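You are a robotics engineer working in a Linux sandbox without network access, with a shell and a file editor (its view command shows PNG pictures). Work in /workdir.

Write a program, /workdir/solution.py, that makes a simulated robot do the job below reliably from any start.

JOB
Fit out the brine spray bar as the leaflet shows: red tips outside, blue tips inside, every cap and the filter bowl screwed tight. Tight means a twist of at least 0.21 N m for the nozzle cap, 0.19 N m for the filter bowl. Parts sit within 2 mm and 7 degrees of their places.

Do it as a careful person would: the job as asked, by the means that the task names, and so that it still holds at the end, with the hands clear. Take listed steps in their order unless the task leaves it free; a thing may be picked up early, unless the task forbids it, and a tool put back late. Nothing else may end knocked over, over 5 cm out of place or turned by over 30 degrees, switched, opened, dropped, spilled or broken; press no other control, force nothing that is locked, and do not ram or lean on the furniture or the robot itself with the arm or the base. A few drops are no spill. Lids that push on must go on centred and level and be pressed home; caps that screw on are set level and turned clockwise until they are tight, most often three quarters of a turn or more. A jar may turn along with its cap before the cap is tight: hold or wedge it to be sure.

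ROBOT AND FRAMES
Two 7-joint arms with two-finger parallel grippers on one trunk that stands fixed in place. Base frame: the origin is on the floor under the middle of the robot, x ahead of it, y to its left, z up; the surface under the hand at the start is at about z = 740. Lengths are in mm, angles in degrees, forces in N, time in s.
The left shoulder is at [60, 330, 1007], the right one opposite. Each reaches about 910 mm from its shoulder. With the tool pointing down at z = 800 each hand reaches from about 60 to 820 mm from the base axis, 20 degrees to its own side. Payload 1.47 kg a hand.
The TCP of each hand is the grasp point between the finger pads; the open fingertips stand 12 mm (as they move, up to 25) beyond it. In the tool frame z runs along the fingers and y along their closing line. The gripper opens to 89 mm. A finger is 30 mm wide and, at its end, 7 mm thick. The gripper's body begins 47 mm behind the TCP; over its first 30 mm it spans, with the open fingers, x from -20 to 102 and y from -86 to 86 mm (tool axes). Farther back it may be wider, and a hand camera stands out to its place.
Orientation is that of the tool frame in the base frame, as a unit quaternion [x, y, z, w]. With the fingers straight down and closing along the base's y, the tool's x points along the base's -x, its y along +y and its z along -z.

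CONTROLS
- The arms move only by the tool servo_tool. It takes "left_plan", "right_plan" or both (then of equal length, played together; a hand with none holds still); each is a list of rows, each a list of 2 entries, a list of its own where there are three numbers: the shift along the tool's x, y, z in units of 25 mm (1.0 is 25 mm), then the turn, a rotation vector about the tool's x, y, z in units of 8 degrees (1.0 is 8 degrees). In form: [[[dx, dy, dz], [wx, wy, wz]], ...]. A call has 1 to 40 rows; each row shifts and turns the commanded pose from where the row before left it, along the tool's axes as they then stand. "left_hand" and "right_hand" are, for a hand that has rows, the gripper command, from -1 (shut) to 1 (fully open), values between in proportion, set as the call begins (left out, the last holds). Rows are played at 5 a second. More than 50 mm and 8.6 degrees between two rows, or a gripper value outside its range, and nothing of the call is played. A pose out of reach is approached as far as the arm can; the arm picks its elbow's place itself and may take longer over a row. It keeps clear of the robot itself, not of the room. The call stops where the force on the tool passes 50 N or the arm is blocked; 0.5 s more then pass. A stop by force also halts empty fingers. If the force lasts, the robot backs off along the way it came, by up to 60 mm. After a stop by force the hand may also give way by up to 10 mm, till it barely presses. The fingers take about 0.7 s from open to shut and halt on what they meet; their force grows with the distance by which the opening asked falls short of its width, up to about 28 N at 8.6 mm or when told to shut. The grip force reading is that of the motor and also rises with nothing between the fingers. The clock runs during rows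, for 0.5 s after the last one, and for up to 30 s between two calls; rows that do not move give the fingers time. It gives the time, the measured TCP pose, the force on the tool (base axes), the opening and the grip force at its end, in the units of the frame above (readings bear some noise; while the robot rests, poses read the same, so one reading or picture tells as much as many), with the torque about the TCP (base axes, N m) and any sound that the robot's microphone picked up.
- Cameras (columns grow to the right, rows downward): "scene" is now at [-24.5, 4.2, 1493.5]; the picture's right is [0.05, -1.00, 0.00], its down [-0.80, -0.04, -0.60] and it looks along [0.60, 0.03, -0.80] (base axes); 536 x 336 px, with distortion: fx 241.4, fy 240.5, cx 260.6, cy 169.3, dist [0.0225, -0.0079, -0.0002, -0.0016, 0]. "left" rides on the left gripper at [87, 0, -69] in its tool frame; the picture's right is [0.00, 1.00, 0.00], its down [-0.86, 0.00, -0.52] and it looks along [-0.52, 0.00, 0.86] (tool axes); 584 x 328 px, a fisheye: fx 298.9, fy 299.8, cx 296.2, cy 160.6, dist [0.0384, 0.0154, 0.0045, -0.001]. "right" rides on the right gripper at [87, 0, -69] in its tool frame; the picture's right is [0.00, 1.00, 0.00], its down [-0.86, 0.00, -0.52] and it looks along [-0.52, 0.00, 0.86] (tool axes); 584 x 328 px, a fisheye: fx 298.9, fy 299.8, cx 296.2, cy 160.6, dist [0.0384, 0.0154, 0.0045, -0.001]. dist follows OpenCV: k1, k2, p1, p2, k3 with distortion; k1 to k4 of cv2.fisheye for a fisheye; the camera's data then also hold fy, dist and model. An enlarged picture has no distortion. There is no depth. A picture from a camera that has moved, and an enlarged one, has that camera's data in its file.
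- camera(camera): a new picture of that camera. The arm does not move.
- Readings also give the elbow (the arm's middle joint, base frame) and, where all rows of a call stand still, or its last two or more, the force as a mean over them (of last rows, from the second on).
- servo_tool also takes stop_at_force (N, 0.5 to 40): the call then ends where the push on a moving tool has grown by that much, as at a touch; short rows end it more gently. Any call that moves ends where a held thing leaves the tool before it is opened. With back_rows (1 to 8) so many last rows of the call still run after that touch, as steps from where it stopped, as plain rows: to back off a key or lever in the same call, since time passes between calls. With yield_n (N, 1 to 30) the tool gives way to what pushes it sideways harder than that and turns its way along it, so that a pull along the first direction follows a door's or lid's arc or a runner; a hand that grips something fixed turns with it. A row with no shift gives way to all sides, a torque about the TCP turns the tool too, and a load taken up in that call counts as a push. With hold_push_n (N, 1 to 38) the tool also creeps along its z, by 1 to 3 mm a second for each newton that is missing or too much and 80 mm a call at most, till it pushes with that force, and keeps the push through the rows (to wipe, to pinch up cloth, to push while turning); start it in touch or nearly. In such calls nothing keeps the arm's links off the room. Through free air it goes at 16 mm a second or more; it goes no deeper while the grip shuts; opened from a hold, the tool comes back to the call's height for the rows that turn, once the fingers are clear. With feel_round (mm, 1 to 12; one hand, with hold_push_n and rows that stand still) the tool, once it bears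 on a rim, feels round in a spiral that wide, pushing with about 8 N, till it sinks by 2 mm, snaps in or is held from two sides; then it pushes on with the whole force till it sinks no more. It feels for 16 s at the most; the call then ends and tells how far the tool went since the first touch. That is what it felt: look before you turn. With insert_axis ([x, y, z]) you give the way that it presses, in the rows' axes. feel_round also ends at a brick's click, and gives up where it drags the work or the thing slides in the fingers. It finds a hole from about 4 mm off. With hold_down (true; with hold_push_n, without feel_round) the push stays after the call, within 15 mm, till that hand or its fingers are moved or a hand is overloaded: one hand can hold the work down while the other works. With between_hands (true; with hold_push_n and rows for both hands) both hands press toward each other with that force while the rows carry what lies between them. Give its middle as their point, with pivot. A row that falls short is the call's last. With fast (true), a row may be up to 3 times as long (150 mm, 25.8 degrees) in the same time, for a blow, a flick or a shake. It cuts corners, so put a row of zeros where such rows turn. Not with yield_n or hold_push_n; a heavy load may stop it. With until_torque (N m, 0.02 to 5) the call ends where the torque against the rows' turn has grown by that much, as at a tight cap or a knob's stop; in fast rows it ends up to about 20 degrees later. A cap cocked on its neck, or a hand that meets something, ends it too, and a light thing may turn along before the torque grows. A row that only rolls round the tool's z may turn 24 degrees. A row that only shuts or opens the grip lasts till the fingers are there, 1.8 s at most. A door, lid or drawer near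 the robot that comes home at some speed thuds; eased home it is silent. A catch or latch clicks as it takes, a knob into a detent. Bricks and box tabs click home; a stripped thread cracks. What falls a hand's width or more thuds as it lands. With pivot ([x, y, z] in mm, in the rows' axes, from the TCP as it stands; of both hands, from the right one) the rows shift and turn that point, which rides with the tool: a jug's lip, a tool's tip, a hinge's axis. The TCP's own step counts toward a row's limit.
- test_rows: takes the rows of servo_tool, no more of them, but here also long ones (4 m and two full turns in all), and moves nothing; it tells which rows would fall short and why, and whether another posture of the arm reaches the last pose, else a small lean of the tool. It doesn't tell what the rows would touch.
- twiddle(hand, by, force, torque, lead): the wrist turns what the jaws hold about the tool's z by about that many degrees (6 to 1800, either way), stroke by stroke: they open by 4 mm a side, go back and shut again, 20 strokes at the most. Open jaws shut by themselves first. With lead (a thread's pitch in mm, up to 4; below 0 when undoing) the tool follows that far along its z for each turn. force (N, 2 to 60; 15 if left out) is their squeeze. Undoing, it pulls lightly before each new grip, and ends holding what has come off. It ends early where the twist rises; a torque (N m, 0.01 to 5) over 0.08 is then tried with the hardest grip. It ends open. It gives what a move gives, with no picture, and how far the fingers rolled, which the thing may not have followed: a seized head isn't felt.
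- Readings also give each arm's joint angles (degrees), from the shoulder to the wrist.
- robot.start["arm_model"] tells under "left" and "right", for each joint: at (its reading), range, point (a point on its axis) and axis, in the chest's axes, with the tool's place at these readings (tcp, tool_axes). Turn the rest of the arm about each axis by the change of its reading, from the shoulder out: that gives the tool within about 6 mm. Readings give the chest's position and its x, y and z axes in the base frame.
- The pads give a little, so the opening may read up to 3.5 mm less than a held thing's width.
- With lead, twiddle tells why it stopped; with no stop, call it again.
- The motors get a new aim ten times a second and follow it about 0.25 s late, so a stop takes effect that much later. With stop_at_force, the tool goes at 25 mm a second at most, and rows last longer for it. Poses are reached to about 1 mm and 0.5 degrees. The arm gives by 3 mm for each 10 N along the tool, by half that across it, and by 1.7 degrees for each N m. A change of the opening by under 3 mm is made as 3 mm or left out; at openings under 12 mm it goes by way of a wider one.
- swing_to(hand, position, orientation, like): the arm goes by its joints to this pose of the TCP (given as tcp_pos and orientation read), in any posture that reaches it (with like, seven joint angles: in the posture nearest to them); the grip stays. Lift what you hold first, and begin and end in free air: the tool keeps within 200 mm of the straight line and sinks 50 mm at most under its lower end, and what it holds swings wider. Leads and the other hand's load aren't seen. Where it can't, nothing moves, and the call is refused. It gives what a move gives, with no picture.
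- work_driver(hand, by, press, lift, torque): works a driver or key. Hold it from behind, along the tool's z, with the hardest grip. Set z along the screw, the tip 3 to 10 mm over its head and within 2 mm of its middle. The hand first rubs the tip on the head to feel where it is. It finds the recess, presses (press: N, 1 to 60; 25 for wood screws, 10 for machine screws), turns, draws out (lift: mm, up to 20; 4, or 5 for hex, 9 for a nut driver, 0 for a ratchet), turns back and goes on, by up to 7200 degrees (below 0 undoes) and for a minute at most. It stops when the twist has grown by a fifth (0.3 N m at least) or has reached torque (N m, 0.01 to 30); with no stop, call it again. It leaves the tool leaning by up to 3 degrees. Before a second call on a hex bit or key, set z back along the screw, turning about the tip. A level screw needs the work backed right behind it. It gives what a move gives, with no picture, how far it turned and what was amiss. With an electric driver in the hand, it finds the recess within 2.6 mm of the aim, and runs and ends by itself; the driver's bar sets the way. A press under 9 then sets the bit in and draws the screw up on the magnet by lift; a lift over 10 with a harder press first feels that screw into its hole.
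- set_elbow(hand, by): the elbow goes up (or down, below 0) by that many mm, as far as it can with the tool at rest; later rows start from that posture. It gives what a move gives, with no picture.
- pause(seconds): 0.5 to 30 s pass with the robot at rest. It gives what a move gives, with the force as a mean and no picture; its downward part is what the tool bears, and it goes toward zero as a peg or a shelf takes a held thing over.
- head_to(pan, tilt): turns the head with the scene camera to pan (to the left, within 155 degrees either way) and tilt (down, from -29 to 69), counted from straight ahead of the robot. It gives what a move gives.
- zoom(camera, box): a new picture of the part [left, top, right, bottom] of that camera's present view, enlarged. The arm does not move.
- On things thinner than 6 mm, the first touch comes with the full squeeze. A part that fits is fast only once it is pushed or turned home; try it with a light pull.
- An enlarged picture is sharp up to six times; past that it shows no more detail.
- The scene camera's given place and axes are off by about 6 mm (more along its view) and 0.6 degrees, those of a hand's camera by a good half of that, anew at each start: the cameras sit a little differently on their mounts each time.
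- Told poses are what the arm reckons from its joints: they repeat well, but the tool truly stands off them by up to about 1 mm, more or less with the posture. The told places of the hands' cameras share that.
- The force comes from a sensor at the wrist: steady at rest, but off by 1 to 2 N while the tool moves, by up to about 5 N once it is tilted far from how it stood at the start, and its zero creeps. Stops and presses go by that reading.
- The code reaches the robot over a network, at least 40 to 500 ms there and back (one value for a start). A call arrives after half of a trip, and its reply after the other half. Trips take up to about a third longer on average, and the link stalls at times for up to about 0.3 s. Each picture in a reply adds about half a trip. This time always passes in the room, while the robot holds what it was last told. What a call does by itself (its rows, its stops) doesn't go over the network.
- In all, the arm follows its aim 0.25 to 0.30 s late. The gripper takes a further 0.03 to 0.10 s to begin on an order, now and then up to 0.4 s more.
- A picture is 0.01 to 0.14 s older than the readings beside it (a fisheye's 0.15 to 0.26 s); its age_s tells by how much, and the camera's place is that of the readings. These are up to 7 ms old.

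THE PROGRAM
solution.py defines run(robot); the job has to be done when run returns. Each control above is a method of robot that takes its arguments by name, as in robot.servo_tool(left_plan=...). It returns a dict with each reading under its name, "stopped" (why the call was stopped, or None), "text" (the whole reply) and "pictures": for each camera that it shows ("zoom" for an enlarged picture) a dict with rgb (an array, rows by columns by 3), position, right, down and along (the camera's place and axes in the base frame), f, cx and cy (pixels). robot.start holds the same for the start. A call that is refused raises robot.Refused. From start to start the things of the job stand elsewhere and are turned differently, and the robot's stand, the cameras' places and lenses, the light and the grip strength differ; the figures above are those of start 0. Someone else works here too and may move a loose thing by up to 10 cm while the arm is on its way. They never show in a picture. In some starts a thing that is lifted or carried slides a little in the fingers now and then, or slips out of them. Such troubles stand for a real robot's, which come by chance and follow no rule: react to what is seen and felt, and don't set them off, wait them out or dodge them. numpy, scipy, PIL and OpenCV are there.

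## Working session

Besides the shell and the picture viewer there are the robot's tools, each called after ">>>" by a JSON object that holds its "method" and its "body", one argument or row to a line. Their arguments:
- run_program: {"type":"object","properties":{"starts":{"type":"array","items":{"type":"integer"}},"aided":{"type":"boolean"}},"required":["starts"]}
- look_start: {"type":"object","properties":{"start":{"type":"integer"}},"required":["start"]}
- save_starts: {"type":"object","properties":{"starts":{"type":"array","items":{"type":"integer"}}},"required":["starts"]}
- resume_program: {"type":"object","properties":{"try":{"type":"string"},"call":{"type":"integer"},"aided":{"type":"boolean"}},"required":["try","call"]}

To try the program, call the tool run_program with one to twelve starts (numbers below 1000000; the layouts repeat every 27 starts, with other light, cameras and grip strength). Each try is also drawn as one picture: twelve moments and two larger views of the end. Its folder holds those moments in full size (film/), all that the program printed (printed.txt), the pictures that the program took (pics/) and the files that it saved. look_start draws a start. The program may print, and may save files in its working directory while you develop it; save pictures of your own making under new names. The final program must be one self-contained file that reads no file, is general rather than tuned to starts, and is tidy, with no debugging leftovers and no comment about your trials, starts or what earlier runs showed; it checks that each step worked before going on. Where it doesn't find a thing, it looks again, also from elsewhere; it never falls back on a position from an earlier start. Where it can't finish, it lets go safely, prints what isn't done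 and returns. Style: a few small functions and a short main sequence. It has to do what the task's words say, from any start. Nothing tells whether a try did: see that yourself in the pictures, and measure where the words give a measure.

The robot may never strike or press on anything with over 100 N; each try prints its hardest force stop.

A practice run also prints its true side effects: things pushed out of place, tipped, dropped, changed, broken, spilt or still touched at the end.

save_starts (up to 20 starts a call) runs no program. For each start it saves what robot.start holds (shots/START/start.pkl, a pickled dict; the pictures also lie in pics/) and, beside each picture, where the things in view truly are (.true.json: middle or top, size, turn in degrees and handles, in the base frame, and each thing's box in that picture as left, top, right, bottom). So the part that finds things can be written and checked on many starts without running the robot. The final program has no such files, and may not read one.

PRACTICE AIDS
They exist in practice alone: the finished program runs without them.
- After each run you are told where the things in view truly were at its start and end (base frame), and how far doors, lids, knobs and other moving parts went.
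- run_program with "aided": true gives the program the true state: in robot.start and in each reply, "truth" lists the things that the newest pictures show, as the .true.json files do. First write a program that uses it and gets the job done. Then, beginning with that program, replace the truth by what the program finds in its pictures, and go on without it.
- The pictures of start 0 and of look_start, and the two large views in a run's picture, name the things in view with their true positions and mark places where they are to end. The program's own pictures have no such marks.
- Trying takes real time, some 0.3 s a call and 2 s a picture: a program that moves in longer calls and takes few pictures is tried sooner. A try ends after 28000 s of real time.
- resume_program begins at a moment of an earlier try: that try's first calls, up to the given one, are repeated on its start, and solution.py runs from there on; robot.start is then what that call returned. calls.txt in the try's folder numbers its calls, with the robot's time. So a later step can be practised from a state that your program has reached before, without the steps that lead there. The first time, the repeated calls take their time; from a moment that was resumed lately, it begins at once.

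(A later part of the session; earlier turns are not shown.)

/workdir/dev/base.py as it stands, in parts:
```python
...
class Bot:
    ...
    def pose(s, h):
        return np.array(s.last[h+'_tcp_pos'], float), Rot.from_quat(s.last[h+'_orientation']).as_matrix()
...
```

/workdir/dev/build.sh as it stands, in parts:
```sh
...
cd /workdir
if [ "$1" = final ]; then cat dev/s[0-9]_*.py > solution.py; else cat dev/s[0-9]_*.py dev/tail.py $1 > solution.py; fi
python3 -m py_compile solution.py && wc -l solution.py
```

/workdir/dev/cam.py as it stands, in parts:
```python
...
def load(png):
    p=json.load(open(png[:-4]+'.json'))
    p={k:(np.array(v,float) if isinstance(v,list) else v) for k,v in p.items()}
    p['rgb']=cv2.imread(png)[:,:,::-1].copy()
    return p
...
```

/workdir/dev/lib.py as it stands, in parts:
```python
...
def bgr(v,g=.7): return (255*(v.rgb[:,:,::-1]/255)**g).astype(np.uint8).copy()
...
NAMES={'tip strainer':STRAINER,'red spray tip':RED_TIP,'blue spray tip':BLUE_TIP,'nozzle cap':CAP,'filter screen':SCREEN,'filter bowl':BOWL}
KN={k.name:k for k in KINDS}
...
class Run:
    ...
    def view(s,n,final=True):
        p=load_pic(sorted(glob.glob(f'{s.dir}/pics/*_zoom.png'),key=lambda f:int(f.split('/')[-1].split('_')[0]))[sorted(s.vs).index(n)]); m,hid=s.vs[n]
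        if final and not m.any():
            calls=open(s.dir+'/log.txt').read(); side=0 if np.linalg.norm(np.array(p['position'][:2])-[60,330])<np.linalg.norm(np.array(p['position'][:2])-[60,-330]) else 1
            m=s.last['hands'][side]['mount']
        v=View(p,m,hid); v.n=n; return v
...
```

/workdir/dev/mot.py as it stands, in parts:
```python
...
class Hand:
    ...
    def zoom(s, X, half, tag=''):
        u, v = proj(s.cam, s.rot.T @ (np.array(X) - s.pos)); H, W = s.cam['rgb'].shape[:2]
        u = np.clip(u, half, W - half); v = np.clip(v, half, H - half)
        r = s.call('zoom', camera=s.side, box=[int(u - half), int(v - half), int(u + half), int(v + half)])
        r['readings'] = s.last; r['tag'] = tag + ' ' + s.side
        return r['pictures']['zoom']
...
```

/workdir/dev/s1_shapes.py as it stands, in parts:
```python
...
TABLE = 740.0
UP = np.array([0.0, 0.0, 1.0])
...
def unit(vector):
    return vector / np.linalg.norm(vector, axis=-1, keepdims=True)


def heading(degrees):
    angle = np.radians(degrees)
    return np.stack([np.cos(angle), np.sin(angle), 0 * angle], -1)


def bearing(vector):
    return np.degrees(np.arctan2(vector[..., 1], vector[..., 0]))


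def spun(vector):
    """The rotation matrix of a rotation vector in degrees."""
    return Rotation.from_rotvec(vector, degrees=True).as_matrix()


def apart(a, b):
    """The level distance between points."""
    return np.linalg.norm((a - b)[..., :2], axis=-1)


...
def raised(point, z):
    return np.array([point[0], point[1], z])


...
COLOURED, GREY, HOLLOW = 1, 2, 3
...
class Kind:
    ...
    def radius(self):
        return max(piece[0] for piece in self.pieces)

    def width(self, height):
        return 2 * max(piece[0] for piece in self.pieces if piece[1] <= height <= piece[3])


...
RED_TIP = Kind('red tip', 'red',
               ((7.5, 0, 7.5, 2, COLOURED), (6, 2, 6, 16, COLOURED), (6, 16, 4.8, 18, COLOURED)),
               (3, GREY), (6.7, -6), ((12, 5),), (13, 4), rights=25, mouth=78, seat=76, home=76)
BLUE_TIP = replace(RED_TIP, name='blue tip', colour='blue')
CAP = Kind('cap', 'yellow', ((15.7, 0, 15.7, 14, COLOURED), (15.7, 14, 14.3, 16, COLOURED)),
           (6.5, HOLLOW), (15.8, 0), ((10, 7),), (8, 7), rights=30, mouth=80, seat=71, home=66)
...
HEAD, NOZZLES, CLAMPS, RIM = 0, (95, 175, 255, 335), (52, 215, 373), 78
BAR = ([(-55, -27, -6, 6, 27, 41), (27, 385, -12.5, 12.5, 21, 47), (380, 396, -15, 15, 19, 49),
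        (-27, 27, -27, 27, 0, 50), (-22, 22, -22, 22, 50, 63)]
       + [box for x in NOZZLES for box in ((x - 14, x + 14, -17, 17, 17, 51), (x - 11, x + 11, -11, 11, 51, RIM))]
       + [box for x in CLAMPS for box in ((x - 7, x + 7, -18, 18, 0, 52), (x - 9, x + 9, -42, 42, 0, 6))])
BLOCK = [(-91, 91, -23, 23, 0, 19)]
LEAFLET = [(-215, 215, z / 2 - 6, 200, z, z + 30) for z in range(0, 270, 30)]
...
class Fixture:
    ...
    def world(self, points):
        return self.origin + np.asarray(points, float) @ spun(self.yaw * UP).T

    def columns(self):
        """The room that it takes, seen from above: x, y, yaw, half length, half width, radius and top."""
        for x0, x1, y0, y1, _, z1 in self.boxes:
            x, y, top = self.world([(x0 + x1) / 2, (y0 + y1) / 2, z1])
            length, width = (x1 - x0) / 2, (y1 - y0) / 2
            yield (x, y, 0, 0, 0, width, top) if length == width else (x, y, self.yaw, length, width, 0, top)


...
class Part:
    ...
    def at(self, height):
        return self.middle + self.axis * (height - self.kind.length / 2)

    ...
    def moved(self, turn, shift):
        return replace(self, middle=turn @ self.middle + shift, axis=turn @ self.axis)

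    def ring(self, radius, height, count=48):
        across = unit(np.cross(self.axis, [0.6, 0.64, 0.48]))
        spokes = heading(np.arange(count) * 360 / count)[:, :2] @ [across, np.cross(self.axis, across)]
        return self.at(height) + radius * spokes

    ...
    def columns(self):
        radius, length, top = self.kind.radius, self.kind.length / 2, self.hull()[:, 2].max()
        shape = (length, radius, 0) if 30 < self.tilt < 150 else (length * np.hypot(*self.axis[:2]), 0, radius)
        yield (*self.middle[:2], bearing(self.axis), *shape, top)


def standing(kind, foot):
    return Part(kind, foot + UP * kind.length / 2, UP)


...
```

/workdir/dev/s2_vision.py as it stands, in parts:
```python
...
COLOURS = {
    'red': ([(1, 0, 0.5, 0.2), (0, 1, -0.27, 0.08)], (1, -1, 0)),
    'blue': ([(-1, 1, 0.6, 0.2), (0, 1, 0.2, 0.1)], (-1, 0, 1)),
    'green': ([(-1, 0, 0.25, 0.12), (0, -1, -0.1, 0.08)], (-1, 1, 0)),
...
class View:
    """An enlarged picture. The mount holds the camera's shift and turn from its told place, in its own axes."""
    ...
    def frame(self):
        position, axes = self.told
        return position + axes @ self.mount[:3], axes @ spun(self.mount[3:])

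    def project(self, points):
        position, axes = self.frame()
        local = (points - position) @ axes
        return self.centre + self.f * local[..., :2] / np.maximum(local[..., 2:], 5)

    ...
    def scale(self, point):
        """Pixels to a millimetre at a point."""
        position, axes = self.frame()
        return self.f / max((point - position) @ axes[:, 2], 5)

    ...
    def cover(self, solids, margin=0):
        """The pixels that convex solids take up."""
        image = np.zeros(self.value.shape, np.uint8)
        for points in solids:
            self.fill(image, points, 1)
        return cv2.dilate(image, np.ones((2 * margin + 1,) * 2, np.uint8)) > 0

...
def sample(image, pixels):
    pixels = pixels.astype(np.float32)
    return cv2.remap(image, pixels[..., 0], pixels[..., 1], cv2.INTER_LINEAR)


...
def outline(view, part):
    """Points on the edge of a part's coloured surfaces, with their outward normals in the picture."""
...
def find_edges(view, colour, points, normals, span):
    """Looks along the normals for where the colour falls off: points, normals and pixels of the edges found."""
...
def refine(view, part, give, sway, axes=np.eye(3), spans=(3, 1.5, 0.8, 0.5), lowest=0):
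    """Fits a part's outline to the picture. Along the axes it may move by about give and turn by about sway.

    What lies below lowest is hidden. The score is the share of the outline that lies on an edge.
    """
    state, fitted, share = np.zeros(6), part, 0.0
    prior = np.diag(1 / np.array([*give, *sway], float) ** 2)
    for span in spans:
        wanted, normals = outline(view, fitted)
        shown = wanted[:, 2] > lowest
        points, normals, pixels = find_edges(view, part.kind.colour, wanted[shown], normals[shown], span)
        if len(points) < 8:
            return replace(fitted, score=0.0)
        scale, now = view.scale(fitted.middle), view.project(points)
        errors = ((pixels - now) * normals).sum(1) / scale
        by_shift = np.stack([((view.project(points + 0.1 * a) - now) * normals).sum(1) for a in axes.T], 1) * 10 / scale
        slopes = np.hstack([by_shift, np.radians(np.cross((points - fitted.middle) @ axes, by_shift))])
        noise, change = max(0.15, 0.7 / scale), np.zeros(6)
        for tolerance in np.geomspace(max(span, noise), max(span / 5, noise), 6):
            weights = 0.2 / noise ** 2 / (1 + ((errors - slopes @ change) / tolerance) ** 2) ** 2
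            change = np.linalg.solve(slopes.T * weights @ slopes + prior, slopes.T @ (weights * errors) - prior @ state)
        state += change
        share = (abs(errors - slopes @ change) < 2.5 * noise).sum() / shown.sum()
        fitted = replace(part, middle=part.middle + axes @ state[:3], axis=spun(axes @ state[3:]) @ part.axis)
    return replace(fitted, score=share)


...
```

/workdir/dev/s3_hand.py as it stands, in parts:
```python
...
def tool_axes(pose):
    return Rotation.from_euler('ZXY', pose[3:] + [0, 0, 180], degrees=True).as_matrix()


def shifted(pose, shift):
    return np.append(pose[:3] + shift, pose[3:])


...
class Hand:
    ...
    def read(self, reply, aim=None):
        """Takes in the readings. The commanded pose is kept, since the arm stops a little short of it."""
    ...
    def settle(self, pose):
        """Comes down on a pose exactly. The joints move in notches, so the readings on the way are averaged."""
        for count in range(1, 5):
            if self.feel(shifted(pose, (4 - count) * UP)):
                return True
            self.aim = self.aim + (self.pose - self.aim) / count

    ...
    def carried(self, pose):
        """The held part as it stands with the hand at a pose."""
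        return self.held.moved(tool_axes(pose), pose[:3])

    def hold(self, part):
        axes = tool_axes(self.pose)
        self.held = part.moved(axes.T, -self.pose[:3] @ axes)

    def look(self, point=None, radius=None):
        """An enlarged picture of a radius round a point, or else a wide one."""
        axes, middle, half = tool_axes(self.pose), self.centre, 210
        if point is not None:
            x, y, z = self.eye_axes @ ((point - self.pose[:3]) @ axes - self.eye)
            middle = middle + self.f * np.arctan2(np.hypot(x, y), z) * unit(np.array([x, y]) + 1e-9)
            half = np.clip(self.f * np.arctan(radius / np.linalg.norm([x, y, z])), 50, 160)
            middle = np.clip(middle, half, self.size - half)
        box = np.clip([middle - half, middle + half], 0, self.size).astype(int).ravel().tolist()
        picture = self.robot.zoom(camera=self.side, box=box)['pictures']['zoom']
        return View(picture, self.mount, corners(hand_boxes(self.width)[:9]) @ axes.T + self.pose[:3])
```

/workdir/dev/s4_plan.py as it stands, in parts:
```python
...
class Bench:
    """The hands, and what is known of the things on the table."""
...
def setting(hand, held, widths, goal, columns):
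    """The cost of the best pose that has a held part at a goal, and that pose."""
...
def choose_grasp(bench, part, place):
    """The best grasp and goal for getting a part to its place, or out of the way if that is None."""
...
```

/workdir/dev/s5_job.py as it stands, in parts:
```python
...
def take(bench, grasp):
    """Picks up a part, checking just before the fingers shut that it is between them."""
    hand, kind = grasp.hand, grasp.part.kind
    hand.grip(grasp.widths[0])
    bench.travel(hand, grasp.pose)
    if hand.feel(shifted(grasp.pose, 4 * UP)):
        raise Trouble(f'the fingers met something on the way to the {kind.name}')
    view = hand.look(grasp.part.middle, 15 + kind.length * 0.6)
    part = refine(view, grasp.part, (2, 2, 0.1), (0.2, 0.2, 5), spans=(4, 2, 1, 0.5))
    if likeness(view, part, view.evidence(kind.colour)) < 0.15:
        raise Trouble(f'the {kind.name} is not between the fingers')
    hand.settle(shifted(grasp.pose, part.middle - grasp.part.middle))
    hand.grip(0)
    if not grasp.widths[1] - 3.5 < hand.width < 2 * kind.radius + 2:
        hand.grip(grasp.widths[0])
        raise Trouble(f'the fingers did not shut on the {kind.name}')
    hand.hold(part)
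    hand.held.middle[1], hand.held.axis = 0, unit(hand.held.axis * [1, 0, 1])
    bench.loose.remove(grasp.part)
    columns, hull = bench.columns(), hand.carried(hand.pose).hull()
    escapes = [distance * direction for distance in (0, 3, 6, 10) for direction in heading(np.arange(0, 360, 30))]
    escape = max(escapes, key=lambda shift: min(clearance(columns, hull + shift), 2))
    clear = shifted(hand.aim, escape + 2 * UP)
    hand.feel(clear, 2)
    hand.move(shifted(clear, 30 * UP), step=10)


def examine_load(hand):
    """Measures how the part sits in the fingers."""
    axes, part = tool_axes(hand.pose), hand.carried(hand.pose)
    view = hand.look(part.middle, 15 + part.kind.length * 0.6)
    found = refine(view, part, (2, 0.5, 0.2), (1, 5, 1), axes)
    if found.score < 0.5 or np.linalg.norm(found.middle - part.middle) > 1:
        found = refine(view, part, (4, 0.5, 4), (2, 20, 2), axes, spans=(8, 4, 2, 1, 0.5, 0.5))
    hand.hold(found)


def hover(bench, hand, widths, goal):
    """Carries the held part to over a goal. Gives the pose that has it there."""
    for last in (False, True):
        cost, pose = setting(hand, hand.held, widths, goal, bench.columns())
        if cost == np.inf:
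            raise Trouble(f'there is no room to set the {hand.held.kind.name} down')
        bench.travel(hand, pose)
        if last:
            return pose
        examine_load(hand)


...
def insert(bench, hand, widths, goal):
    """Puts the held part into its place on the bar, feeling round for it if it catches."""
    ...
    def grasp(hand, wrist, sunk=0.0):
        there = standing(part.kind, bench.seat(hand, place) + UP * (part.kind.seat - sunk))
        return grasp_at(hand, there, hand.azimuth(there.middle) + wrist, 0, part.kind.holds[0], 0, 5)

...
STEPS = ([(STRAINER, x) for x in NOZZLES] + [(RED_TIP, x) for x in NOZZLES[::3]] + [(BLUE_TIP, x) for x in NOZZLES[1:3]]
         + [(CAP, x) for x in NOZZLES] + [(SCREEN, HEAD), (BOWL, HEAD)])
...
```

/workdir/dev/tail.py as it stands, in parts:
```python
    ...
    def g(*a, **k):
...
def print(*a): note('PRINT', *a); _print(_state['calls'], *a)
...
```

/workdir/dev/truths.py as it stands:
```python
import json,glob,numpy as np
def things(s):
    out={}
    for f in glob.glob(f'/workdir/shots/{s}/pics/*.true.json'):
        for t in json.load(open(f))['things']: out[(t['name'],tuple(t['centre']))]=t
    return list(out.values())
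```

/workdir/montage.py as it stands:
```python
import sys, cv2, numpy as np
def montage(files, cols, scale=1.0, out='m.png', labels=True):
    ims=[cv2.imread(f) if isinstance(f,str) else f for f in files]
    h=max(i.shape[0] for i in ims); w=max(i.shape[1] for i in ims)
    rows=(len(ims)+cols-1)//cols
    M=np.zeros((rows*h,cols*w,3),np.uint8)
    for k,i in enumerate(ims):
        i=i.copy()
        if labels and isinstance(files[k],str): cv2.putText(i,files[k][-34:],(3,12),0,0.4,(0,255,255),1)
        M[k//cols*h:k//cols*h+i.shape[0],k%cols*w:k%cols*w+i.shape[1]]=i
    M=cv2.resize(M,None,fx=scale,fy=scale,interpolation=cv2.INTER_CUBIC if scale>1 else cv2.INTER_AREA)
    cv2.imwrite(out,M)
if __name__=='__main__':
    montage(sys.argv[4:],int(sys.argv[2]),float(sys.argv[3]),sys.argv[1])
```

View /workdir/v/a.png

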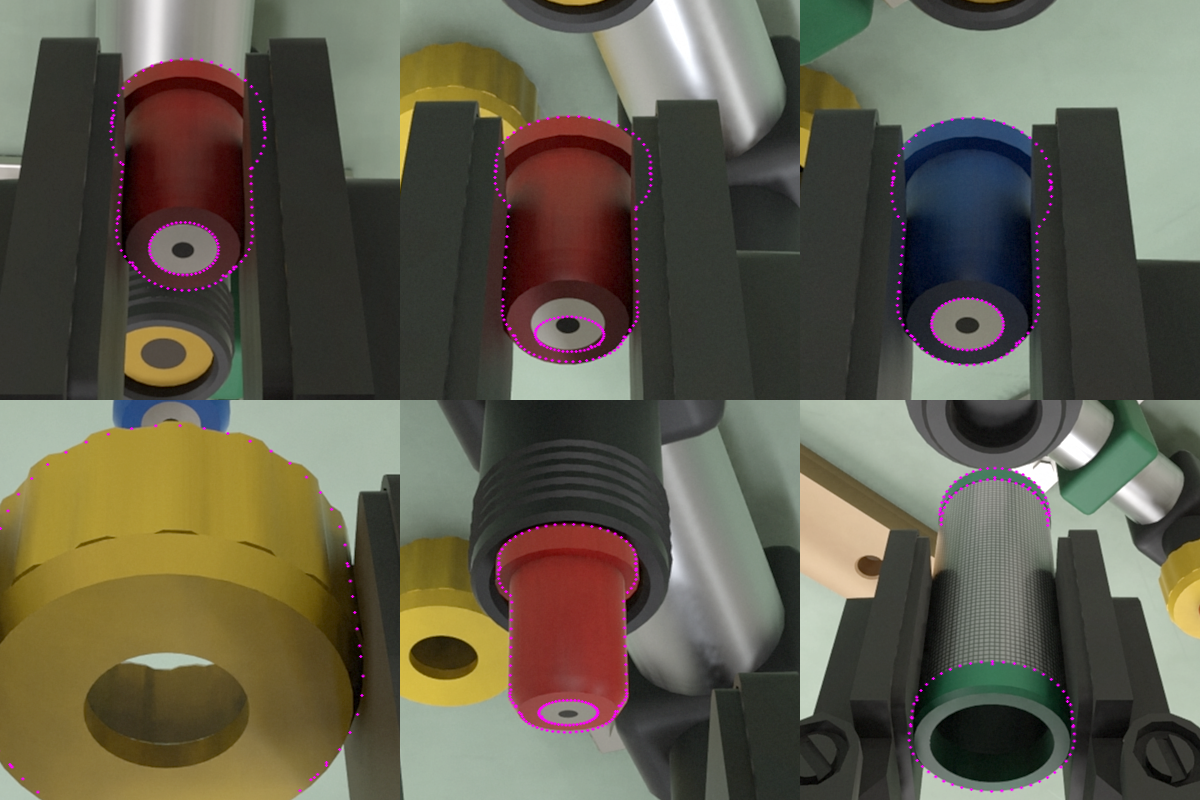

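```bash
cd /workdir && rm -f v/a.png; cat > dev/t5.py <<'E'
import sys,re; sys.path.insert(0,'dev')
from lib import *
def parse(s):
    m=re.match(r'<(.*?) (\[.*?\]) t(\S+) b(\S+)',s); t,b=np.radians(float(m[3])),float(m[4])
    return Part(KN[m[1]],np.array(eval(m[2])),heading(b)*np.sin(t)+UP*np.cos(t))
def refs(r):
    out={}
    for l in open(r.dir+'/log.txt'):
        m=re.search(r'refine V(\d+) (<.*?>) -> (<.*?>)',l)
        if m and int(m[1]) not in out: out[int(m[1])]=(parse(m[2]),parse(m[3]))
    return out
def rings(v,p,size=24,px=400):
    im=bgr(v); c=v.project(p.middle); k=px/(size*v.scale(p.middle))
    M=np.array([[k,0,px/2-k*c[0]],[0,k,px/2-k*c[1]]]); im=cv2.warpAffine(im,M,(px,px),flags=cv2.INTER_CUBIC)
    for rr,h in {q[i:i+2] for q in p.kind.pieces for i in (0,2)}|{(p.kind.disc[0],p.kind.length)}:
        for u in v.project(p.ring(rr,h,36))@M[:,:2].T+M[:,2]: cv2.circle(im,tuple(np.rint(u*16).astype(int)),14,(0,255,255) if p.kind.colour!='yellow' else (255,0,255),-1,cv2.LINE_AA,4)
    return im
if __name__=='__main__':
    r=Run('018_start5'); R=refs(r); print([(n,R[n][0].kind.name[:3]) for n in R])
    ims=[rings(r.view(n),R[n][i],s) for n,i,s in ((299,1,27),(309,0,27),(341,0,27),(484,1,42),(494,0,42),(404,0,42))]
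    montage(ims,3,1.0,'v/a.png')
E
python3 dev/t5.py
```

```text
[(112, 'str'), (122, 'str'), (132, 'str'), (143, 'str'), (153, 'str'), (163, 'str'), (174, 'str'), (184, 'str'), (204, 'str'), (214, 'str'), (224, 'str'), (235, 'str'), (245, 'str'), (255, 'str'), (267, 'red'), (277, 'red'), (287, 'red'), (299, 'red'), (309, 'red'), (320, 'red'), (331, 'blu'), (341, 'blu'), (351, 'blu'), (362, 'blu'), (372, 'blu'), (382, 'blu'), (394, 'cap'), (404, 'cap'), (414, 'cap'), (472, 'cap'), (484, 'cap'), (494, 'cap'), (506, 'cap'), (543, 'cap'), (554, 'cap'), (564, 'cap'), (576, 'cap'), (606, 'cap'), (617, 'cap'), (627, 'cap'), (639, 'cap'), (669, 'cap'), (681, 'fil'), (691, 'fil'), (701, 'fil')]
```

View /workdir/v/a.png

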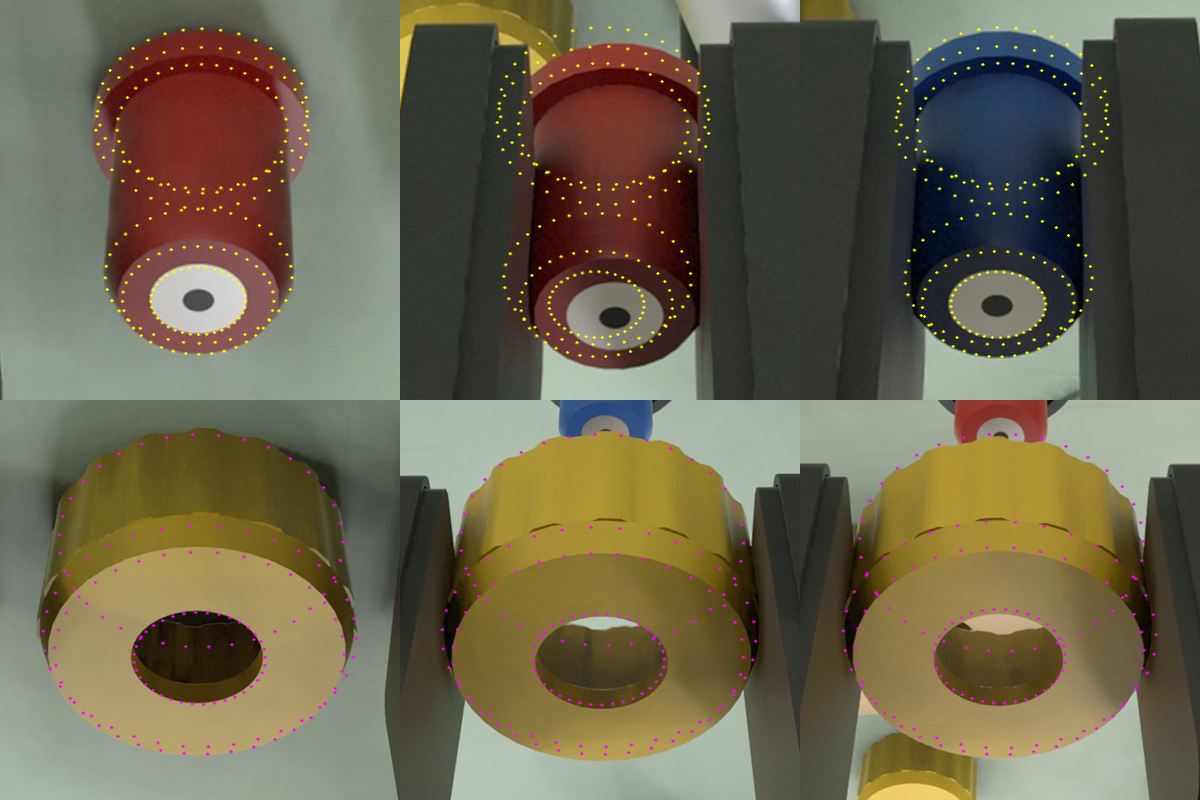

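```bash
cd /workdir && python3 - <<'E'
import sys,re; sys.path.insert(0,'dev')
from t5 import *
r=Run('018_start5'); out=[]
for n in sorted(r.vs):
    v=r.view(n); h=np.array(v.hidden)[8]; o=h.mean(0); A=unit(np.array([h[4]-h[0],h[2]-h[0],h[1]-h[0]])).T
    e=(v.told[0]-o)@A+[0,0,-61]; out.append((n,e))
m=np.median([e for n,e in out],0); print(m,len(out))
print([(n,(e-m).round(1).tolist()) for n,e in out if abs(e-m).max()>.35])
E
ls runs/018_start5/pics | sed -n '1,4p'; python3 -c "
import json,glob;print(json.load(open(sorted(glob.glob('/workdir/runs/018_start5/pics/*zoom.json'))[20])))"; sed -n '305,311p' runs/018_start5/calls.txt; ls runs/007_start5; python3 - <<'E'
import pickle
log=pickle.load(open('/workdir/runs/007_start5/log.pkl','rb'))
for n,k,r in log:
    if n=='zoom': print([x for x in r],r['text'][:300]); break
E
```

```text
[ 86.63  -0.14 -69.31] 86
[(9, [0.4, -0.3, -0.0]), (14, [0.4, 1.0, 0.2]), (17, [0.7, 0.5, -0.1]), (25, [-0.1, -0.4, -0.3]), (30, [-0.1, 1.3, -0.2]), (33, [0.0, 1.1, 0.1]), (37, [-0.1, 1.1, -0.5]), (41, [-1.0, -0.3, 0.2]), (44, [0.9, -0.0, -0.1]), (48, [0.7, -0.2, 0.0]), (52, [-0.9, -0.4, -0.0]), (55, [0.3, 1.3, -0.0]), (59, [0.0, 1.1, -0.3]), (62, [-0.6, -0.4, 0.4]), (66, [0.9, -0.4, 0.0]), (70, [0.8, -0.5, 0.2]), (73, [-0.7, 0.1, -0.2]), (77, [0.3, 1.3, 0.3]), (87, [-0.5, 0.7, -0.4]), (90, [0.4, 0.3, -0.1]), (94, [0.3, 0.5, -0.3]), (101, [0.0, -0.3, -0.4]), (122, [0.4, -0.5, -0.5]), (143, [0.4, -0.4, -0.1]), (163, [-0.0, -0.2, -0.4]), (174, [0.1, -0.5, -0.4]), (184, [-0.1, -0.8, -0.1]), (192, [-0.4, -0.3, 0.3]), (198, [0.3, 1.0, 0.3]), (204, [0.3, 1.5, 0.2]), (214, [0.5, 0.9, 0.5]), (224, [0.2, 0.8, 0.4]), (229, [0.3, 1.1, 0.2]), (235, [0.4, 1.0, 0.1]), (245, [0.2, 0.8, 0.3]), (255, [0.2, 1.2, 0.3]), (261, [0.5, -0.4, -0.0]), (267, [0.2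, -0.4, -0.3]), (293, [0.3, 0.9, 0.3]), (299, [0.6, 1.3, 0.2]), (309, [-0.0, 1.0, 0.2]), (320, [0.2, 0.7, 0.0]), (325, [0.6, -0.3, 0.1]), (331, [1.0, -0.3, 0.1]), (341, [0.9, -0.3, 0.1]), (351, [0.5, -0.5, 0.2]), (356, [0.7, -0.1, 0.3]), (362, [0.7, -0.4, 0.2]), (372, [0.8, -0.5, 0.1]), (382, [0.8, -0.1, 0.1]), (394, [-0.7, -0.1, -0.1]), (404, [-0.4, 0.1, 0.1]), (472, [-0.3, 0.5, -0.1]), (478, [-1.0, 0.2, 0.5]), (484, [-0.7, -0.2, 0.3]), (494, [-0.8, 0.2, -0.1]), (506, [-0.4, 0.9, 0.0]), (543, [-0.5, 0.2, 0.0]), (548, [-0.9, -0.2, -0.0]), (554, [-1.1, 0.4, 0.5]), (564, [-0.8, 0.0, 0.3]), (576, [-0.9, 0.1, 0.2]), (606, [-0.5, 0.1, -0.0]), (611, [-0.7, 0.1, -0.2]), (617, [-0.8, 0.2, 0.2]), (627, [-0.9, 0.1, 0.1]), (639, [-0.9, 0.5, -0.0]), (669, [-0.8, 0.0, -0.0]), (675, [-0.4, 0.1, -0.4]), (681, [-0.5, -0.0, 0.0]), (701, [-0.4, -0.0, 0.1])]
000_left.json
000_left.png
000_right.json
000_right.png
{'position': [637.0, 113.2, 923.9], 'right': [0.9907, 0.1365, -0.0006], 'down': [0.1169, -0.8464, 0.5196], 'along': [0.0704, -0.5147, -0.8545], 'f': 1204.7, 'cx': 294.8, 'cy': 115.8, 'age_s': 0.218}
305 498.4 s servo_tool
306 500.3 s servo_tool
307 501.8 s servo_tool
308 504.1 s servo_tool
309 504.2 s zoom
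310 505.6 s servo_tool
311 507.1 s servo_tool
calls.txt
film
film.png
log.pkl
pics
printed.txt
solution.py
['stopped', 'text', '3.42 times; it has an f, cx and cy of its own', 'truth', 'pictures', 'readings', 'tag'] 3.42 times; it has an f, cx and cy of its own
```

```bash
cd /workdir && cat > dev/t6.py <<'E'
import sys,re; sys.path.insert(0,'dev')
from t5 import *
for name in sys.argv[1:]:
  r=Run(name); out={0:[],1:[]}
  for n in sorted(r.vs):
    v=r.view(n,False); h=np.array(v.hidden)[8]; o=h.mean(0); A=unit(np.array([h[4]-h[0],h[2]-h[0],h[1]-h[0]])).T
    ms=[hh['mount'] for hh in r.last['hands']]; m=r.vs[n][0]
    if not m.any(): continue
    k=int(np.linalg.norm(m-ms[1])<np.linalg.norm(m-ms[0]))
    out[k].append((n,A,v.told[0]-o+A@[0,0,-61],o+A@[0,0,61],Rotation.from_matrix(A.T@v.told[1])))
  for k in out:
    if len(out[k])<4: continue
    M=np.vstack([np.hstack([A,np.eye(3)[:,:2]]) for n,A,e,o,R in out[k]]); y=np.concatenate([e for n,A,e,o,R in out[k]])
    x=np.linalg.lstsq(M,y,rcond=None)[0]; res=(y-M@x).reshape(-1,3); print(name,k,x,res.std(0),abs(res).max(0))
    R0=out[k][0][4]; print('  rot',np.array([(R*R0.inv()).as_rotvec(degrees=True) for *_,R in out[k]]).std(0))
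    if name=='018_start5' and k==1:
        for (n,A,e,o,R),q in list(zip(out[k],res))[::3]: print('   ',n,o.round(),round(bearing(-A[:,0])),(e-A@[87,0,-69]).round(1),q.round(1))
E
python3 dev/t6.py 018_start5 018_start0 016_start5
```

```text
018_start5 0 [ 86.7    0.01 -69.45  -0.48   0.04] [0.17 0.18 0.19] [0.44 0.29 0.41]
  rot [0.07 0.04 0.05]
018_start5 1 [ 86.68   0.02 -69.14  -0.86   0.01] [0.18 0.19 0.16] [0.46 0.52 0.39]
  rot [0.08 0.08 0.06]
    198 [ 579. -150.  876.] 69 [-0.8  0.3  0.1] [-0.   0.  -0.1]
    224 [ 652. -136.  870.] 78 [-0.6  0.3 -0.1] [ 0.2 -0.1 -0.2]
    245 [ 650. -215.  899.] 71 [-0.6  0.4  0.1] [ 0.2  0.  -0.1]
    299 [ 467. -118.  778.] 77 [-1.2  0.1  0.1] [-0.4 -0.3  0. ]
    325 [584. -33. 878.] -31 [-0.4 -0.3  0.2] [ 0.1 -0.1  0.1]
    351 [651. -55. 871.] -35 [-0.4 -0.4  0.1] [ 0.1 -0.3 -0. ]
    372 [ 650. -135.  887.] -41 [-0.8 -0.2  0.2] [-0.2 -0.   0.1]
    484 [473.  71. 770.] -156 [-1.1 -0.1 -0. ] [ 0.1  0.  -0.2]
    543 [649. -55. 859.] -175 [-0.9 -0.2  0.3] [ 0.3 -0.1  0.2]
    564 [ 650. -135.  882.] 178 [-1.2  0.2  0.1] [ 0.   0.2 -0.1]
    611 [ 587. -319.  875.] -179 [-1.1  0.   0.5] [0.1 0.  0.4]
    639 [ 647. -215.  862.] 171 [-1.3 -0.1  0.2] [-0.1 -0.2  0.1]
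018_start0 0 [ 87.57   0.21 -69.53   0.28   0.49] [0.11 0.14 0.3 ] [0.16 0.28 0.5 ]
  rot [0.05 0.05 0.04]
018_start0 1 [ 86.81   0.09 -69.26  -1.05   0.48] [0.12 0.02 0.14] [0.17 0.05 0.27]
  rot [0.03 0.03 0.07]
016_start5 0 [ 86.69   0.12 -69.49  -0.43   0.16] [0.18 0.19 0.18] [0.49 0.37 0.37]
  rot [0.07 0.05 0.04]
```

```bash
cd /workdir && sed -i 's/    out\[k\].append((n,A,v.told\[0\]-o+A@\[0,0,-61\],/    out[k].append((n,v.told[1],v.told[0]-o+A@[0,0,-61],/; s/if name==.018_start5. and k==1/if 0/' dev/t6.py && python3 dev/t6.py 018_start5 018_start0 016_start5 | grep -v rot
```

```text
018_start5 0 [   0.07  -38.33 -104.2    -0.41    0.13] [0.14 0.17 0.2 ] [0.34 0.38 0.39]
018_start5 1 [   0.07  -38.42 -104.01   -0.78    0.07] [0.18 0.18 0.17] [0.41 0.37 0.4 ]
018_start0 0 [   0.27  -38.34 -104.33   -0.48    0.11] [0.08 0.22 0.3 ] [0.13 0.47 0.51]
018_start0 1 [   0.24  -38.56 -104.13   -1.03    0.44] [0.15 0.03 0.12] [0.24 0.06 0.23]
016_start5 0 [   0.1   -38.34 -104.21   -0.33    0.19] [0.16 0.18 0.17] [0.46 0.39 0.33]
```

```bash
cd /workdir && cat > dev/ed.py <<'E'
def sub(f,a,b):
    f={'1':'dev/s1_shapes.py','2':'dev/s2_vision.py','3':'dev/s3_hand.py','4':'dev/s4_plan.py','5':'dev/s5_job.py','t':'dev/tail.py'}.get(f,f)
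    s=open(f).read(); assert s.count(a)==1,(f,a,s.count(a)); open(f,'w').write(s.replace(a,b))
def between(f,a,b,new):
    f={'1':'dev/s1_shapes.py','2':'dev/s2_vision.py','3':'dev/s3_hand.py','4':'dev/s4_plan.py','5':'dev/s5_job.py','t':'dev/tail.py'}.get(f,f)
    s=open(f).read(); assert s.count(a)==1,(f,a,s.count(a)); i=s.index(a); j=s.index(b,i+len(a)) if b else len(s); open(f,'w').write(s[:i]+new+s[j:])
E
python3 - <<'E'
import sys; sys.path.insert(0,'dev')
from ed import *
sub('1',"((15.7, 0, 15.7, 14, COLOURED), (15.7, 14, 14.3, 16, COLOURED))","((15.7, 0, 15.7, 13, COLOURED), (15, 13, 15, 16, COLOURED))")
sub('1',"((7.5, 0, 7.5, 2, COLOURED), (6, 2, 6, 16, COLOURED), (6, 16, 4.8, 18, COLOURED))","((7.5, 0, 7.5, 2.4, COLOURED), (6, 2.4, 6, 16, COLOURED), (6, 16, 5, 18, COLOURED))")
sub('2',"    state, fitted, share = np.zeros(6), part, 0.0\n","    state, fitted, share, blind = np.zeros(6), part, 0.0, view.cover(view.hidden, 3).astype(np.float32)\n")
sub('2',"shown = wanted[:, 2] > lowest\n","shown = (wanted[:, 2] > lowest) & (sample(blind, view.project(wanted)[None])[0] == 0)\n")
sub('3',"""        return View(picture, self.mount,""","""        place = self.pose[:3] + self.eye_axes @ self.eye @ [picture[name] for name in ('right', 'down', 'along')]
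        return View(dict(picture, position=place), self.mount,""")
E
cat > dev/t7.py <<'E'
import sys,re; sys.path.insert(0,'dev')
from t5 import *
def tool(v):
    h=np.array(v.hidden)[8]; A=unit(np.array([h[4]-h[0],h[2]-h[0],h[1]-h[0]])).T; return A,h.mean(0)+A@[0,0,61]
def loads(r):
    R=refs(r); return [(int(l.split()[0]),R[int(l.split()[0])][0]) for l in open(r.dir+'/log.txt') if 'examine_load' in l and '->' in l]
if __name__=='__main__':
  for name in sys.argv[1:]:
    r=Run(name)
    for n,p in loads(r):
        v=r.view(n); A,o=tool(v); s=''
        for give,sway in (((2,2,.2),(1,5,1)),((4,2,4),(2,20,2))):
            f=refine(v,p,give,sway,A)
            s+=f' | {(f.middle-p.middle)@A} {np.degrees(np.cross(p.axis,f.axis))@A} {f.score:.2f}'
        print(n,p.kind.name[:4],s)
E
python3 dev/t7.py 018_start5 018_start0
```

```text
122 stra  | [-0.14 -0.43  0.06] [-0.62 -0.28 -0.  ] 0.94 | [-0.62 -0.42  0.63] [-0.73  0.01 -0.  ] 0.93
153 stra  | [-0.56 -0.34  0.07] [-0.07 -0.37 -0.  ] 0.96 | [-1.26 -0.34  0.9 ] [-0.09  0.09 -0.  ] 0.95
184 stra  | [ 0.22 -0.52  0.08] [-0.78 -0.43 -0.01] 0.94 | [-0.74 -0.51  1.25] [-0.92  0.2  -0.01] 0.94
214 stra  | [-0.05  0.34 -0.05] [ 2.26 -0.12 -0.  ] 0.93 | [ 0.37  0.3  -0.49] [ 2.59 -0.34 -0.  ] 0.95
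245 stra  | [-0.48  0.52 -0.05] [ 1.97 -0.02  0.  ] 0.93 | [-0.03  0.45 -0.49] [ 2.43 -0.17  0.  ] 0.93
277 red   | [-0.42 -0.28  0.02] [ 0.15 -3.51 -0.  ] 0.90 | [ 3.4  -0.19 -3.94] [  0.19 -12.01  -0.01] 0.69
309 red   | [-1.26  1.06  0.01] [ 0.03 -2.26 -0.  ] 0.76 | [ 2.73  1.15 -3.8 ] [  0.29 -11.47  -0.  ] 0.63
341 blue  | [-0.23 -0.08 -0.01] [ 0.06 -1.91  0.  ] 0.82 | [ 0.01 -0.08 -0.27] [ 0.13 -2.2   0.  ] 0.81
372 blue  | [ 0.43 -0.25  0.  ] [-0.   -1.97 -0.  ] 0.85 | [ 0.28 -0.27  0.17] [ 0.03 -1.84 -0.  ] 0.85
404 cap  | [-0.41 -0.45  0.03] [-0.02  3.13  0.  ] 0.89 | [-1.52 -0.46  1.27] [-0.07  1.02  0.  ] 0.87
494 cap  | [0.02 0.21 0.  ] [-0.07 -1.77  0.  ] 0.91 | [ 0.85  0.07 -0.77] [-0.27 -0.46 -0.  ] 1.00
564 cap  | [0.39 0.   0.  ] [-0.  -1.9  0. ] 0.91 | [ 0.67  0.08 -0.25] [ 0.28 -1.55  0.  ] 0.91
627 cap  | [ 0.25  0.1  -0.  ] [ 0.01 -1.56 -0.  ] 0.89 | [ 0.33  0.1  -0.06] [ 0.06 -1.6  -0.  ] 0.87
691 filt  | [-0.15 -0.46  0.09] [ 0.21 -0.85  0.  ] 0.96 | [-0.34 -0.42  0.28] [ 0.21 -0.76  0.  ] 0.95
130 stra  | [ 0.6   0.48 -0.06] [ 0.93  0.29 -0.01] 0.96 | [ 1.07  0.46 -0.62] [ 1.04 -0.02 -0.01] 0.96
161 stra  | [-0.55  0.25 -0.04] [1.26 0.34 0.  ] 0.94 | [-0.34  0.23 -0.28] [1.41 0.2  0.  ] 0.94
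193 stra  | [0.75 1.25 0.06] [ 0.73 -0.22  0.01] 0.87 | [0.15 1.27 0.75] [0.85 0.23 0.01] 0.86
```

```bash
cd /workdir && python3 - <<'E'
import sys; sys.path.insert(0,'dev')
from ed import *
sub('2',"(0, 1, -0.27, 0.08)], (1, -1, 0)),","(0, 1, -0.27, 0.08)], (1, -1.3, 0)),")
sub('2',"(0, 1, 0.2, 0.1)], (-1, 0, 1)),","(0, 1, 0.2, 0.1)], (-1.3, 0, 1)),")
E
python3 dev/t7.py 018_start5 | grep -v stra; rm -f v/a.png; python3 - <<'E'
import sys; sys.path.insert(0,'dev')
from t7 import *
r=Run('018_start5'); ims=[]
for n,p in loads(r):
    if n in (277,309,341,404,494,564):
        v=r.view(n); A,o=tool(v); f=refine(v,p,(2,2,.2),(.1,.1,.1),A); im=bgr(v)
        pts,nn=outline(v,f); ok=sample(v.cover(v.hidden,3).astype(np.float32),v.project(pts)[None])[0]==0
        P,N,U=find_edges(v,f.kind.colour,pts[ok],nn[ok],.8)
        c=v.project(f.middle); k=400/((27 if n<400 else 42)*v.scale(p.middle)); M=np.array([[k,0,200-k*c[0]],[0,k,200-k*c[1]]]); im=cv2.warpAffine(im,M,(400,400),flags=cv2.INTER_CUBIC)
        for u in v.project(pts[ok])@M[:,:2].T+M[:,2]: cv2.circle(im,tuple(np.rint(u*16).astype(int)),18,(255,0,255),-1,cv2.LINE_AA,4)
        for u in U@M[:,:2].T+M[:,2]: cv2.circle(im,tuple(np.rint(u*16).astype(int)),14,(255,255,0),-1,cv2.LINE_AA,4)
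        ims.append(im)
montage(ims,3,1.0,'v/a.png')
E
```

```text
277 red   | [-0.41 -0.3   0.05] [ 0.12 -3.19 -0.  ] 0.99 | [-1.98 -0.33  1.85] [ 0.19 -1.57 -0.  ] 0.99
309 red   | [-1.27  1.14 -0.  ] [ 0.01 -1.58 -0.  ] 0.93 | [-1.45  1.08  0.16] [ 0.35 -1.53  0.  ] 0.92
341 blue  | [-0.22 -0.06  0.01] [ 0.04 -1.77  0.  ] 1.00 | [-0.45 -0.07  0.26] [ 0.06 -1.55  0.  ] 1.00
372 blue  | [ 0.43 -0.24  0.02] [-0.03 -1.86 -0.  ] 0.99 | [ 0.06 -0.25  0.42] [-0.03 -1.53 -0.  ] 0.99
404 cap  | [-0.41 -0.45  0.03] [-0.02  3.13  0.  ] 0.89 | [-1.52 -0.46  1.27] [-0.07  1.02  0.  ] 0.87
494 cap  | [0.02 0.21 0.  ] [-0.07 -1.77  0.  ] 0.91 | [ 0.85  0.07 -0.77] [-0.27 -0.46 -0.  ] 1.00
564 cap  | [0.39 0.   0.  ] [-0.  -1.9  0. ] 0.91 | [ 0.67  0.08 -0.25] [ 0.28 -1.55  0.  ] 0.91
627 cap  | [ 0.25  0.1  -0.  ] [ 0.01 -1.56 -0.  ] 0.89 | [ 0.33  0.1  -0.06] [ 0.06 -1.6  -0.  ] 0.87
691 filt  | [-0.15 -0.46  0.09] [ 0.21 -0.85  0.  ] 0.96 | [-0.34 -0.42  0.28] [ 0.21 -0.76  0.  ] 0.95
```

View /workdir/v/a.png

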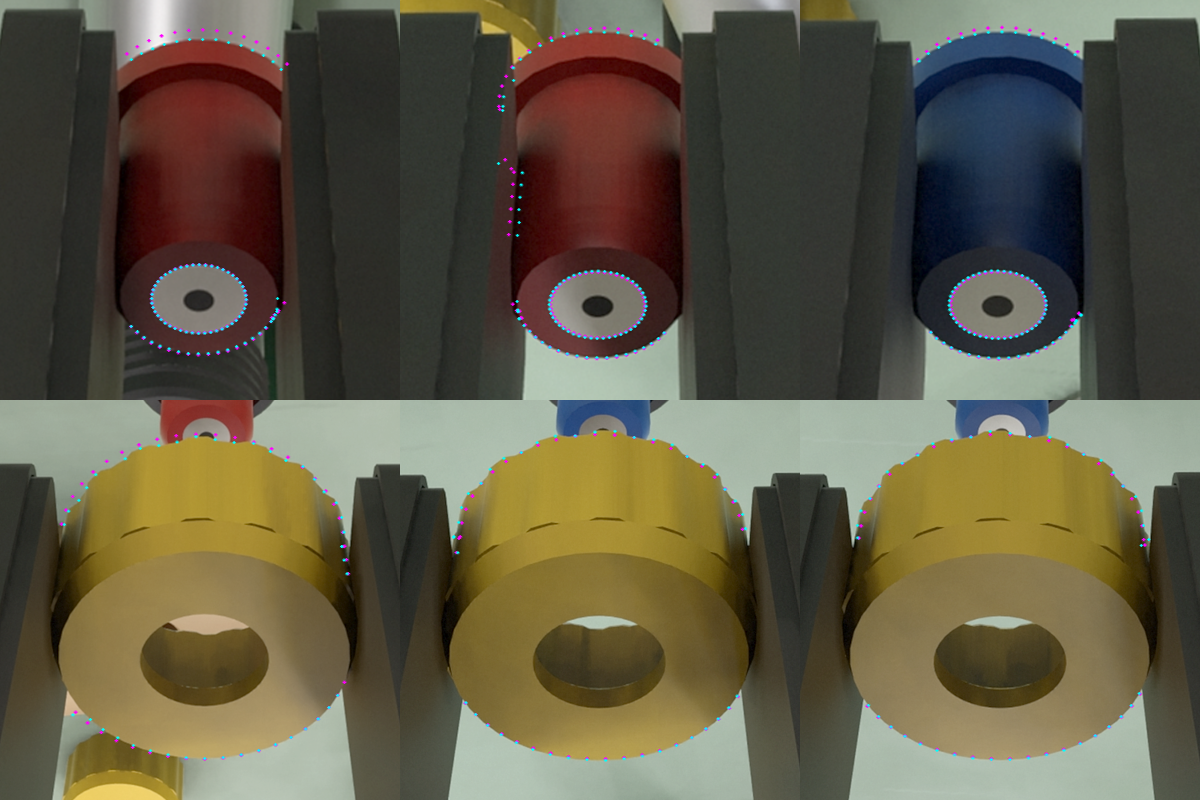

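```bash
cd /workdir && python3 - <<'E'
import sys; sys.path.insert(0,'dev')
from ed import *
sub('1',"((7.5, 0, 7.5, 2.4, COLOURED),","((7.1, 0, 7.5, 2.4, COLOURED),")
sub('1',"        return max(piece[0] for piece in self.pieces)\n","        return max(max(piece[0], piece[2]) for piece in self.pieces)\n")
sub('1',"        return 2 * max(piece[0] for piece in self.pieces if piece[1] <= height <= piece[3])","        return 2 * max(np.interp(height, p[1:4:2], p[0:4:2], 0, 0) for p in self.pieces)")
between('5',"def examine_load(","def hover(",'''def examine_load(hand):
    """Measures how the part sits in the fingers."""
    axes, part = tool_axes(hand.pose), hand.carried(hand.pose)
    view = hand.look(part.middle, 15 + part.kind.length * 0.6)
    found = refine(view, part, (1, 1, 0.05), (1, 0.1, 0.1), axes)
    if found.score < 0.8 or np.linalg.norm(found.middle - part.middle) > 1:
        found = refine(view, part, (2, 0.5, 4), (2, 20, 2), axes, spans=(8, 4, 2, 1, 0.5, 0.5))
    hand.hold(found)


''')
sub('5',"""    hand.settle(shifted(grasp.pose, part.middle - grasp.part.middle))
""","""    by_size = refine(view, part, (1, 1, 1), (0.1, 0.1, 0.1), spans=(0.8, 0.5))
    if by_size.score > 0.85 and part.tilt < 1:
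        hand.mount[:3] += (part.middle - by_size.middle) @ view.frame()[1]
    hand.settle(shifted(grasp.pose, part.middle - grasp.part.middle))
""")
E
cat > dev/t8.py <<'E'
import sys; sys.path.insert(0,'dev')
from lib import *
from truths import things
class FV:
    def evidence(s,c): return np.ones((4,4),np.float32)
    def project(s,p): return np.ones(p.shape[:-1]+(2,))
class FR:
    Refused=KeyError
    def __init__(s,n): s.start=pickle.load(open(f'/workdir/shots/{n}/start.pkl','rb'))
    def test_rows(s,**k): return {'text':''}
def bench_of(n):
    b=Bench(FR(n)); T=things(n); blk=[t for t in T if t['name']=='strainer block'][0]; yaw=blk['yaw']; c=raised(blk['centre'],TABLE)
    if heading(yaw+90)@c<0: yaw+=180
    b.block=Fixture(BLOCK,c,yaw); b.bar=Fixture(BAR,c+110*heading(yaw+90),yaw); b.leaflet=Fixture(LEAFLET,b.bar.world([140,135,0]),yaw); b.views=[FV()]
    for t in T:
        if t['name'] in NAMES:
            k=NAMES[t['name']]; tl=np.radians(t['tilt']); b.loose.append(Part(k,np.array(t['centre']),heading(t['yaw']+BOWL_TURN)*np.sin(tl)+UP*np.cos(tl)))
    for h in b.hands:
        h.mount[:]=.01; h.seats={x:b.bar.world([x,0,0]) for x in NOZZLES if apart(b.bar.world([x,0,0]),h.shoulder)<710}; h.parked=True
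    b.park=lambda h: setattr(h,'parked',True)
    return b
BOWL_TURN=0
if __name__=='__main__':
  for n in map(int,sys.argv[1:]):
    b=bench_of(n); out=[]; t0=time.time()
    for kind,place in STEPS:
        ps=[p for p in b.loose if p.kind is kind]
        if not ps: continue
        part=min(ps,key=lambda p:p.middle@heading(b.bar.yaw)); s=kind.name[:2]
        for _ in range(4):
            try: g,goal=choose_grasp(b,part,place)
            except NoGrasp:
                s+='!NO'+str(((part.middle-b.bar.origin)@spun(b.bar.yaw*UP))[:2].round()); break
            if g.pose[5] or abs(g.held.middle[0])>1: s+=f'(l{g.pose[5]:.0f},x{g.held.middle[0]:.0f})'
            if goal.place is not None: break
            pose=setting(g.hand,g.held,g.widths,goal,b.columns(without=part))[1]; b.loose.remove(part); part=g.held.moved(tool_axes(pose),pose[:3])
            if part.tilt<45: part=standing(kind,raised(part.at(0),TABLE))
            b.loose.append(part); s+='>' if part.tilt<1 else '_'
        b.loose.remove(part); b.fitted.append(standing(kind,b.bar.world([place,0,kind.home]))); out.append(s)
    print(n,' '.join(out),f'{time.time()-t0:.0f}s',flush=True)
E
grep "filter bowl" runs/018_start5/log.txt | grep -o "<filter bowl[^>]*>" | head -3; grep -o "<filter bowl[^>]*>" runs/018_start0/log.txt | head -2
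```

```text
<filter bowl [693.54, 165.08, 765.4] t94.0 b-48 s0.79>
<filter bowl [691.08, 168.27, 765.4] t94.0 b126 s0.96>
<filter bowl [698.56, 183.08, 765.4] t94.0 b125 s0.71>
<filter bowl [483.09, 342.98, 765.4] t94.0 b-39 s0.96>
<filter bowl [1029.2, -187.97, 765.4] t94.0 b-92 s0.61>
```

```bash
cd /workdir && (timeout 560 python3 dev/t8.py 0 1 2 3 4 5 6 7 8 9 > /tmp/a.txt 2>&1 & timeout 560 python3 dev/t8.py 10 11 12 13 14 15 16 17 18 19 > /tmp/b.txt 2>&1; wait); cat /tmp/a.txt /tmp/b.txt
```

```text
0 st st st st!NO[143. -20.] re re bl bl ca ca ca ca fi(l12,x-2) fi(l-30,x-9)> 35s
Traceback (most recent call last):
  File "/workdir/dev/t8.py", line 36, in <module>
    pose=setting(g.hand,g.held,g.widths,goal,b.columns(without=part))[1]; b.loose.remove(part); part=g.held.moved(tool_axes(pose),pose[:3])
                                                                                                                  ~~~~~~~~~^^^^^^
  File "/workdir/dev/s3_hand.py", line 10, in tool_axes
    return Rotation.from_euler('ZXY', pose[3:] + [0, 0, 180], degrees=True).as_matrix()
                                      ~~~~^^^^
TypeError: 'NoneType' object is not subscriptable
10 st st st st re re bl bl(l0,x-6) ca(l12,x-6) ca ca ca fi fi(l60,x-4) 11s
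11 st st st st re re bl bl ca ca ca ca fi fi(l56,x0) 10s
Traceback (most recent call last):
  File "/workdir/dev/t8.py", line 25, in <module>
    b=bench_of(n); out=[]; t0=time.time()
  File "/workdir/dev/t8.py", line 12, in bench_of
    b=Bench(FR(n)); T=things(n); blk=[t for t in T if t['name']=='strainer block'][0]; yaw=blk['yaw']; c=raised(blk['centre'],TABLE)
                                     ~~~~~~~~~~~~~~~~~~~~~~~~~~~~~~~~~~~~~~~~~~~~~^^^
IndexError: list index out of range
```

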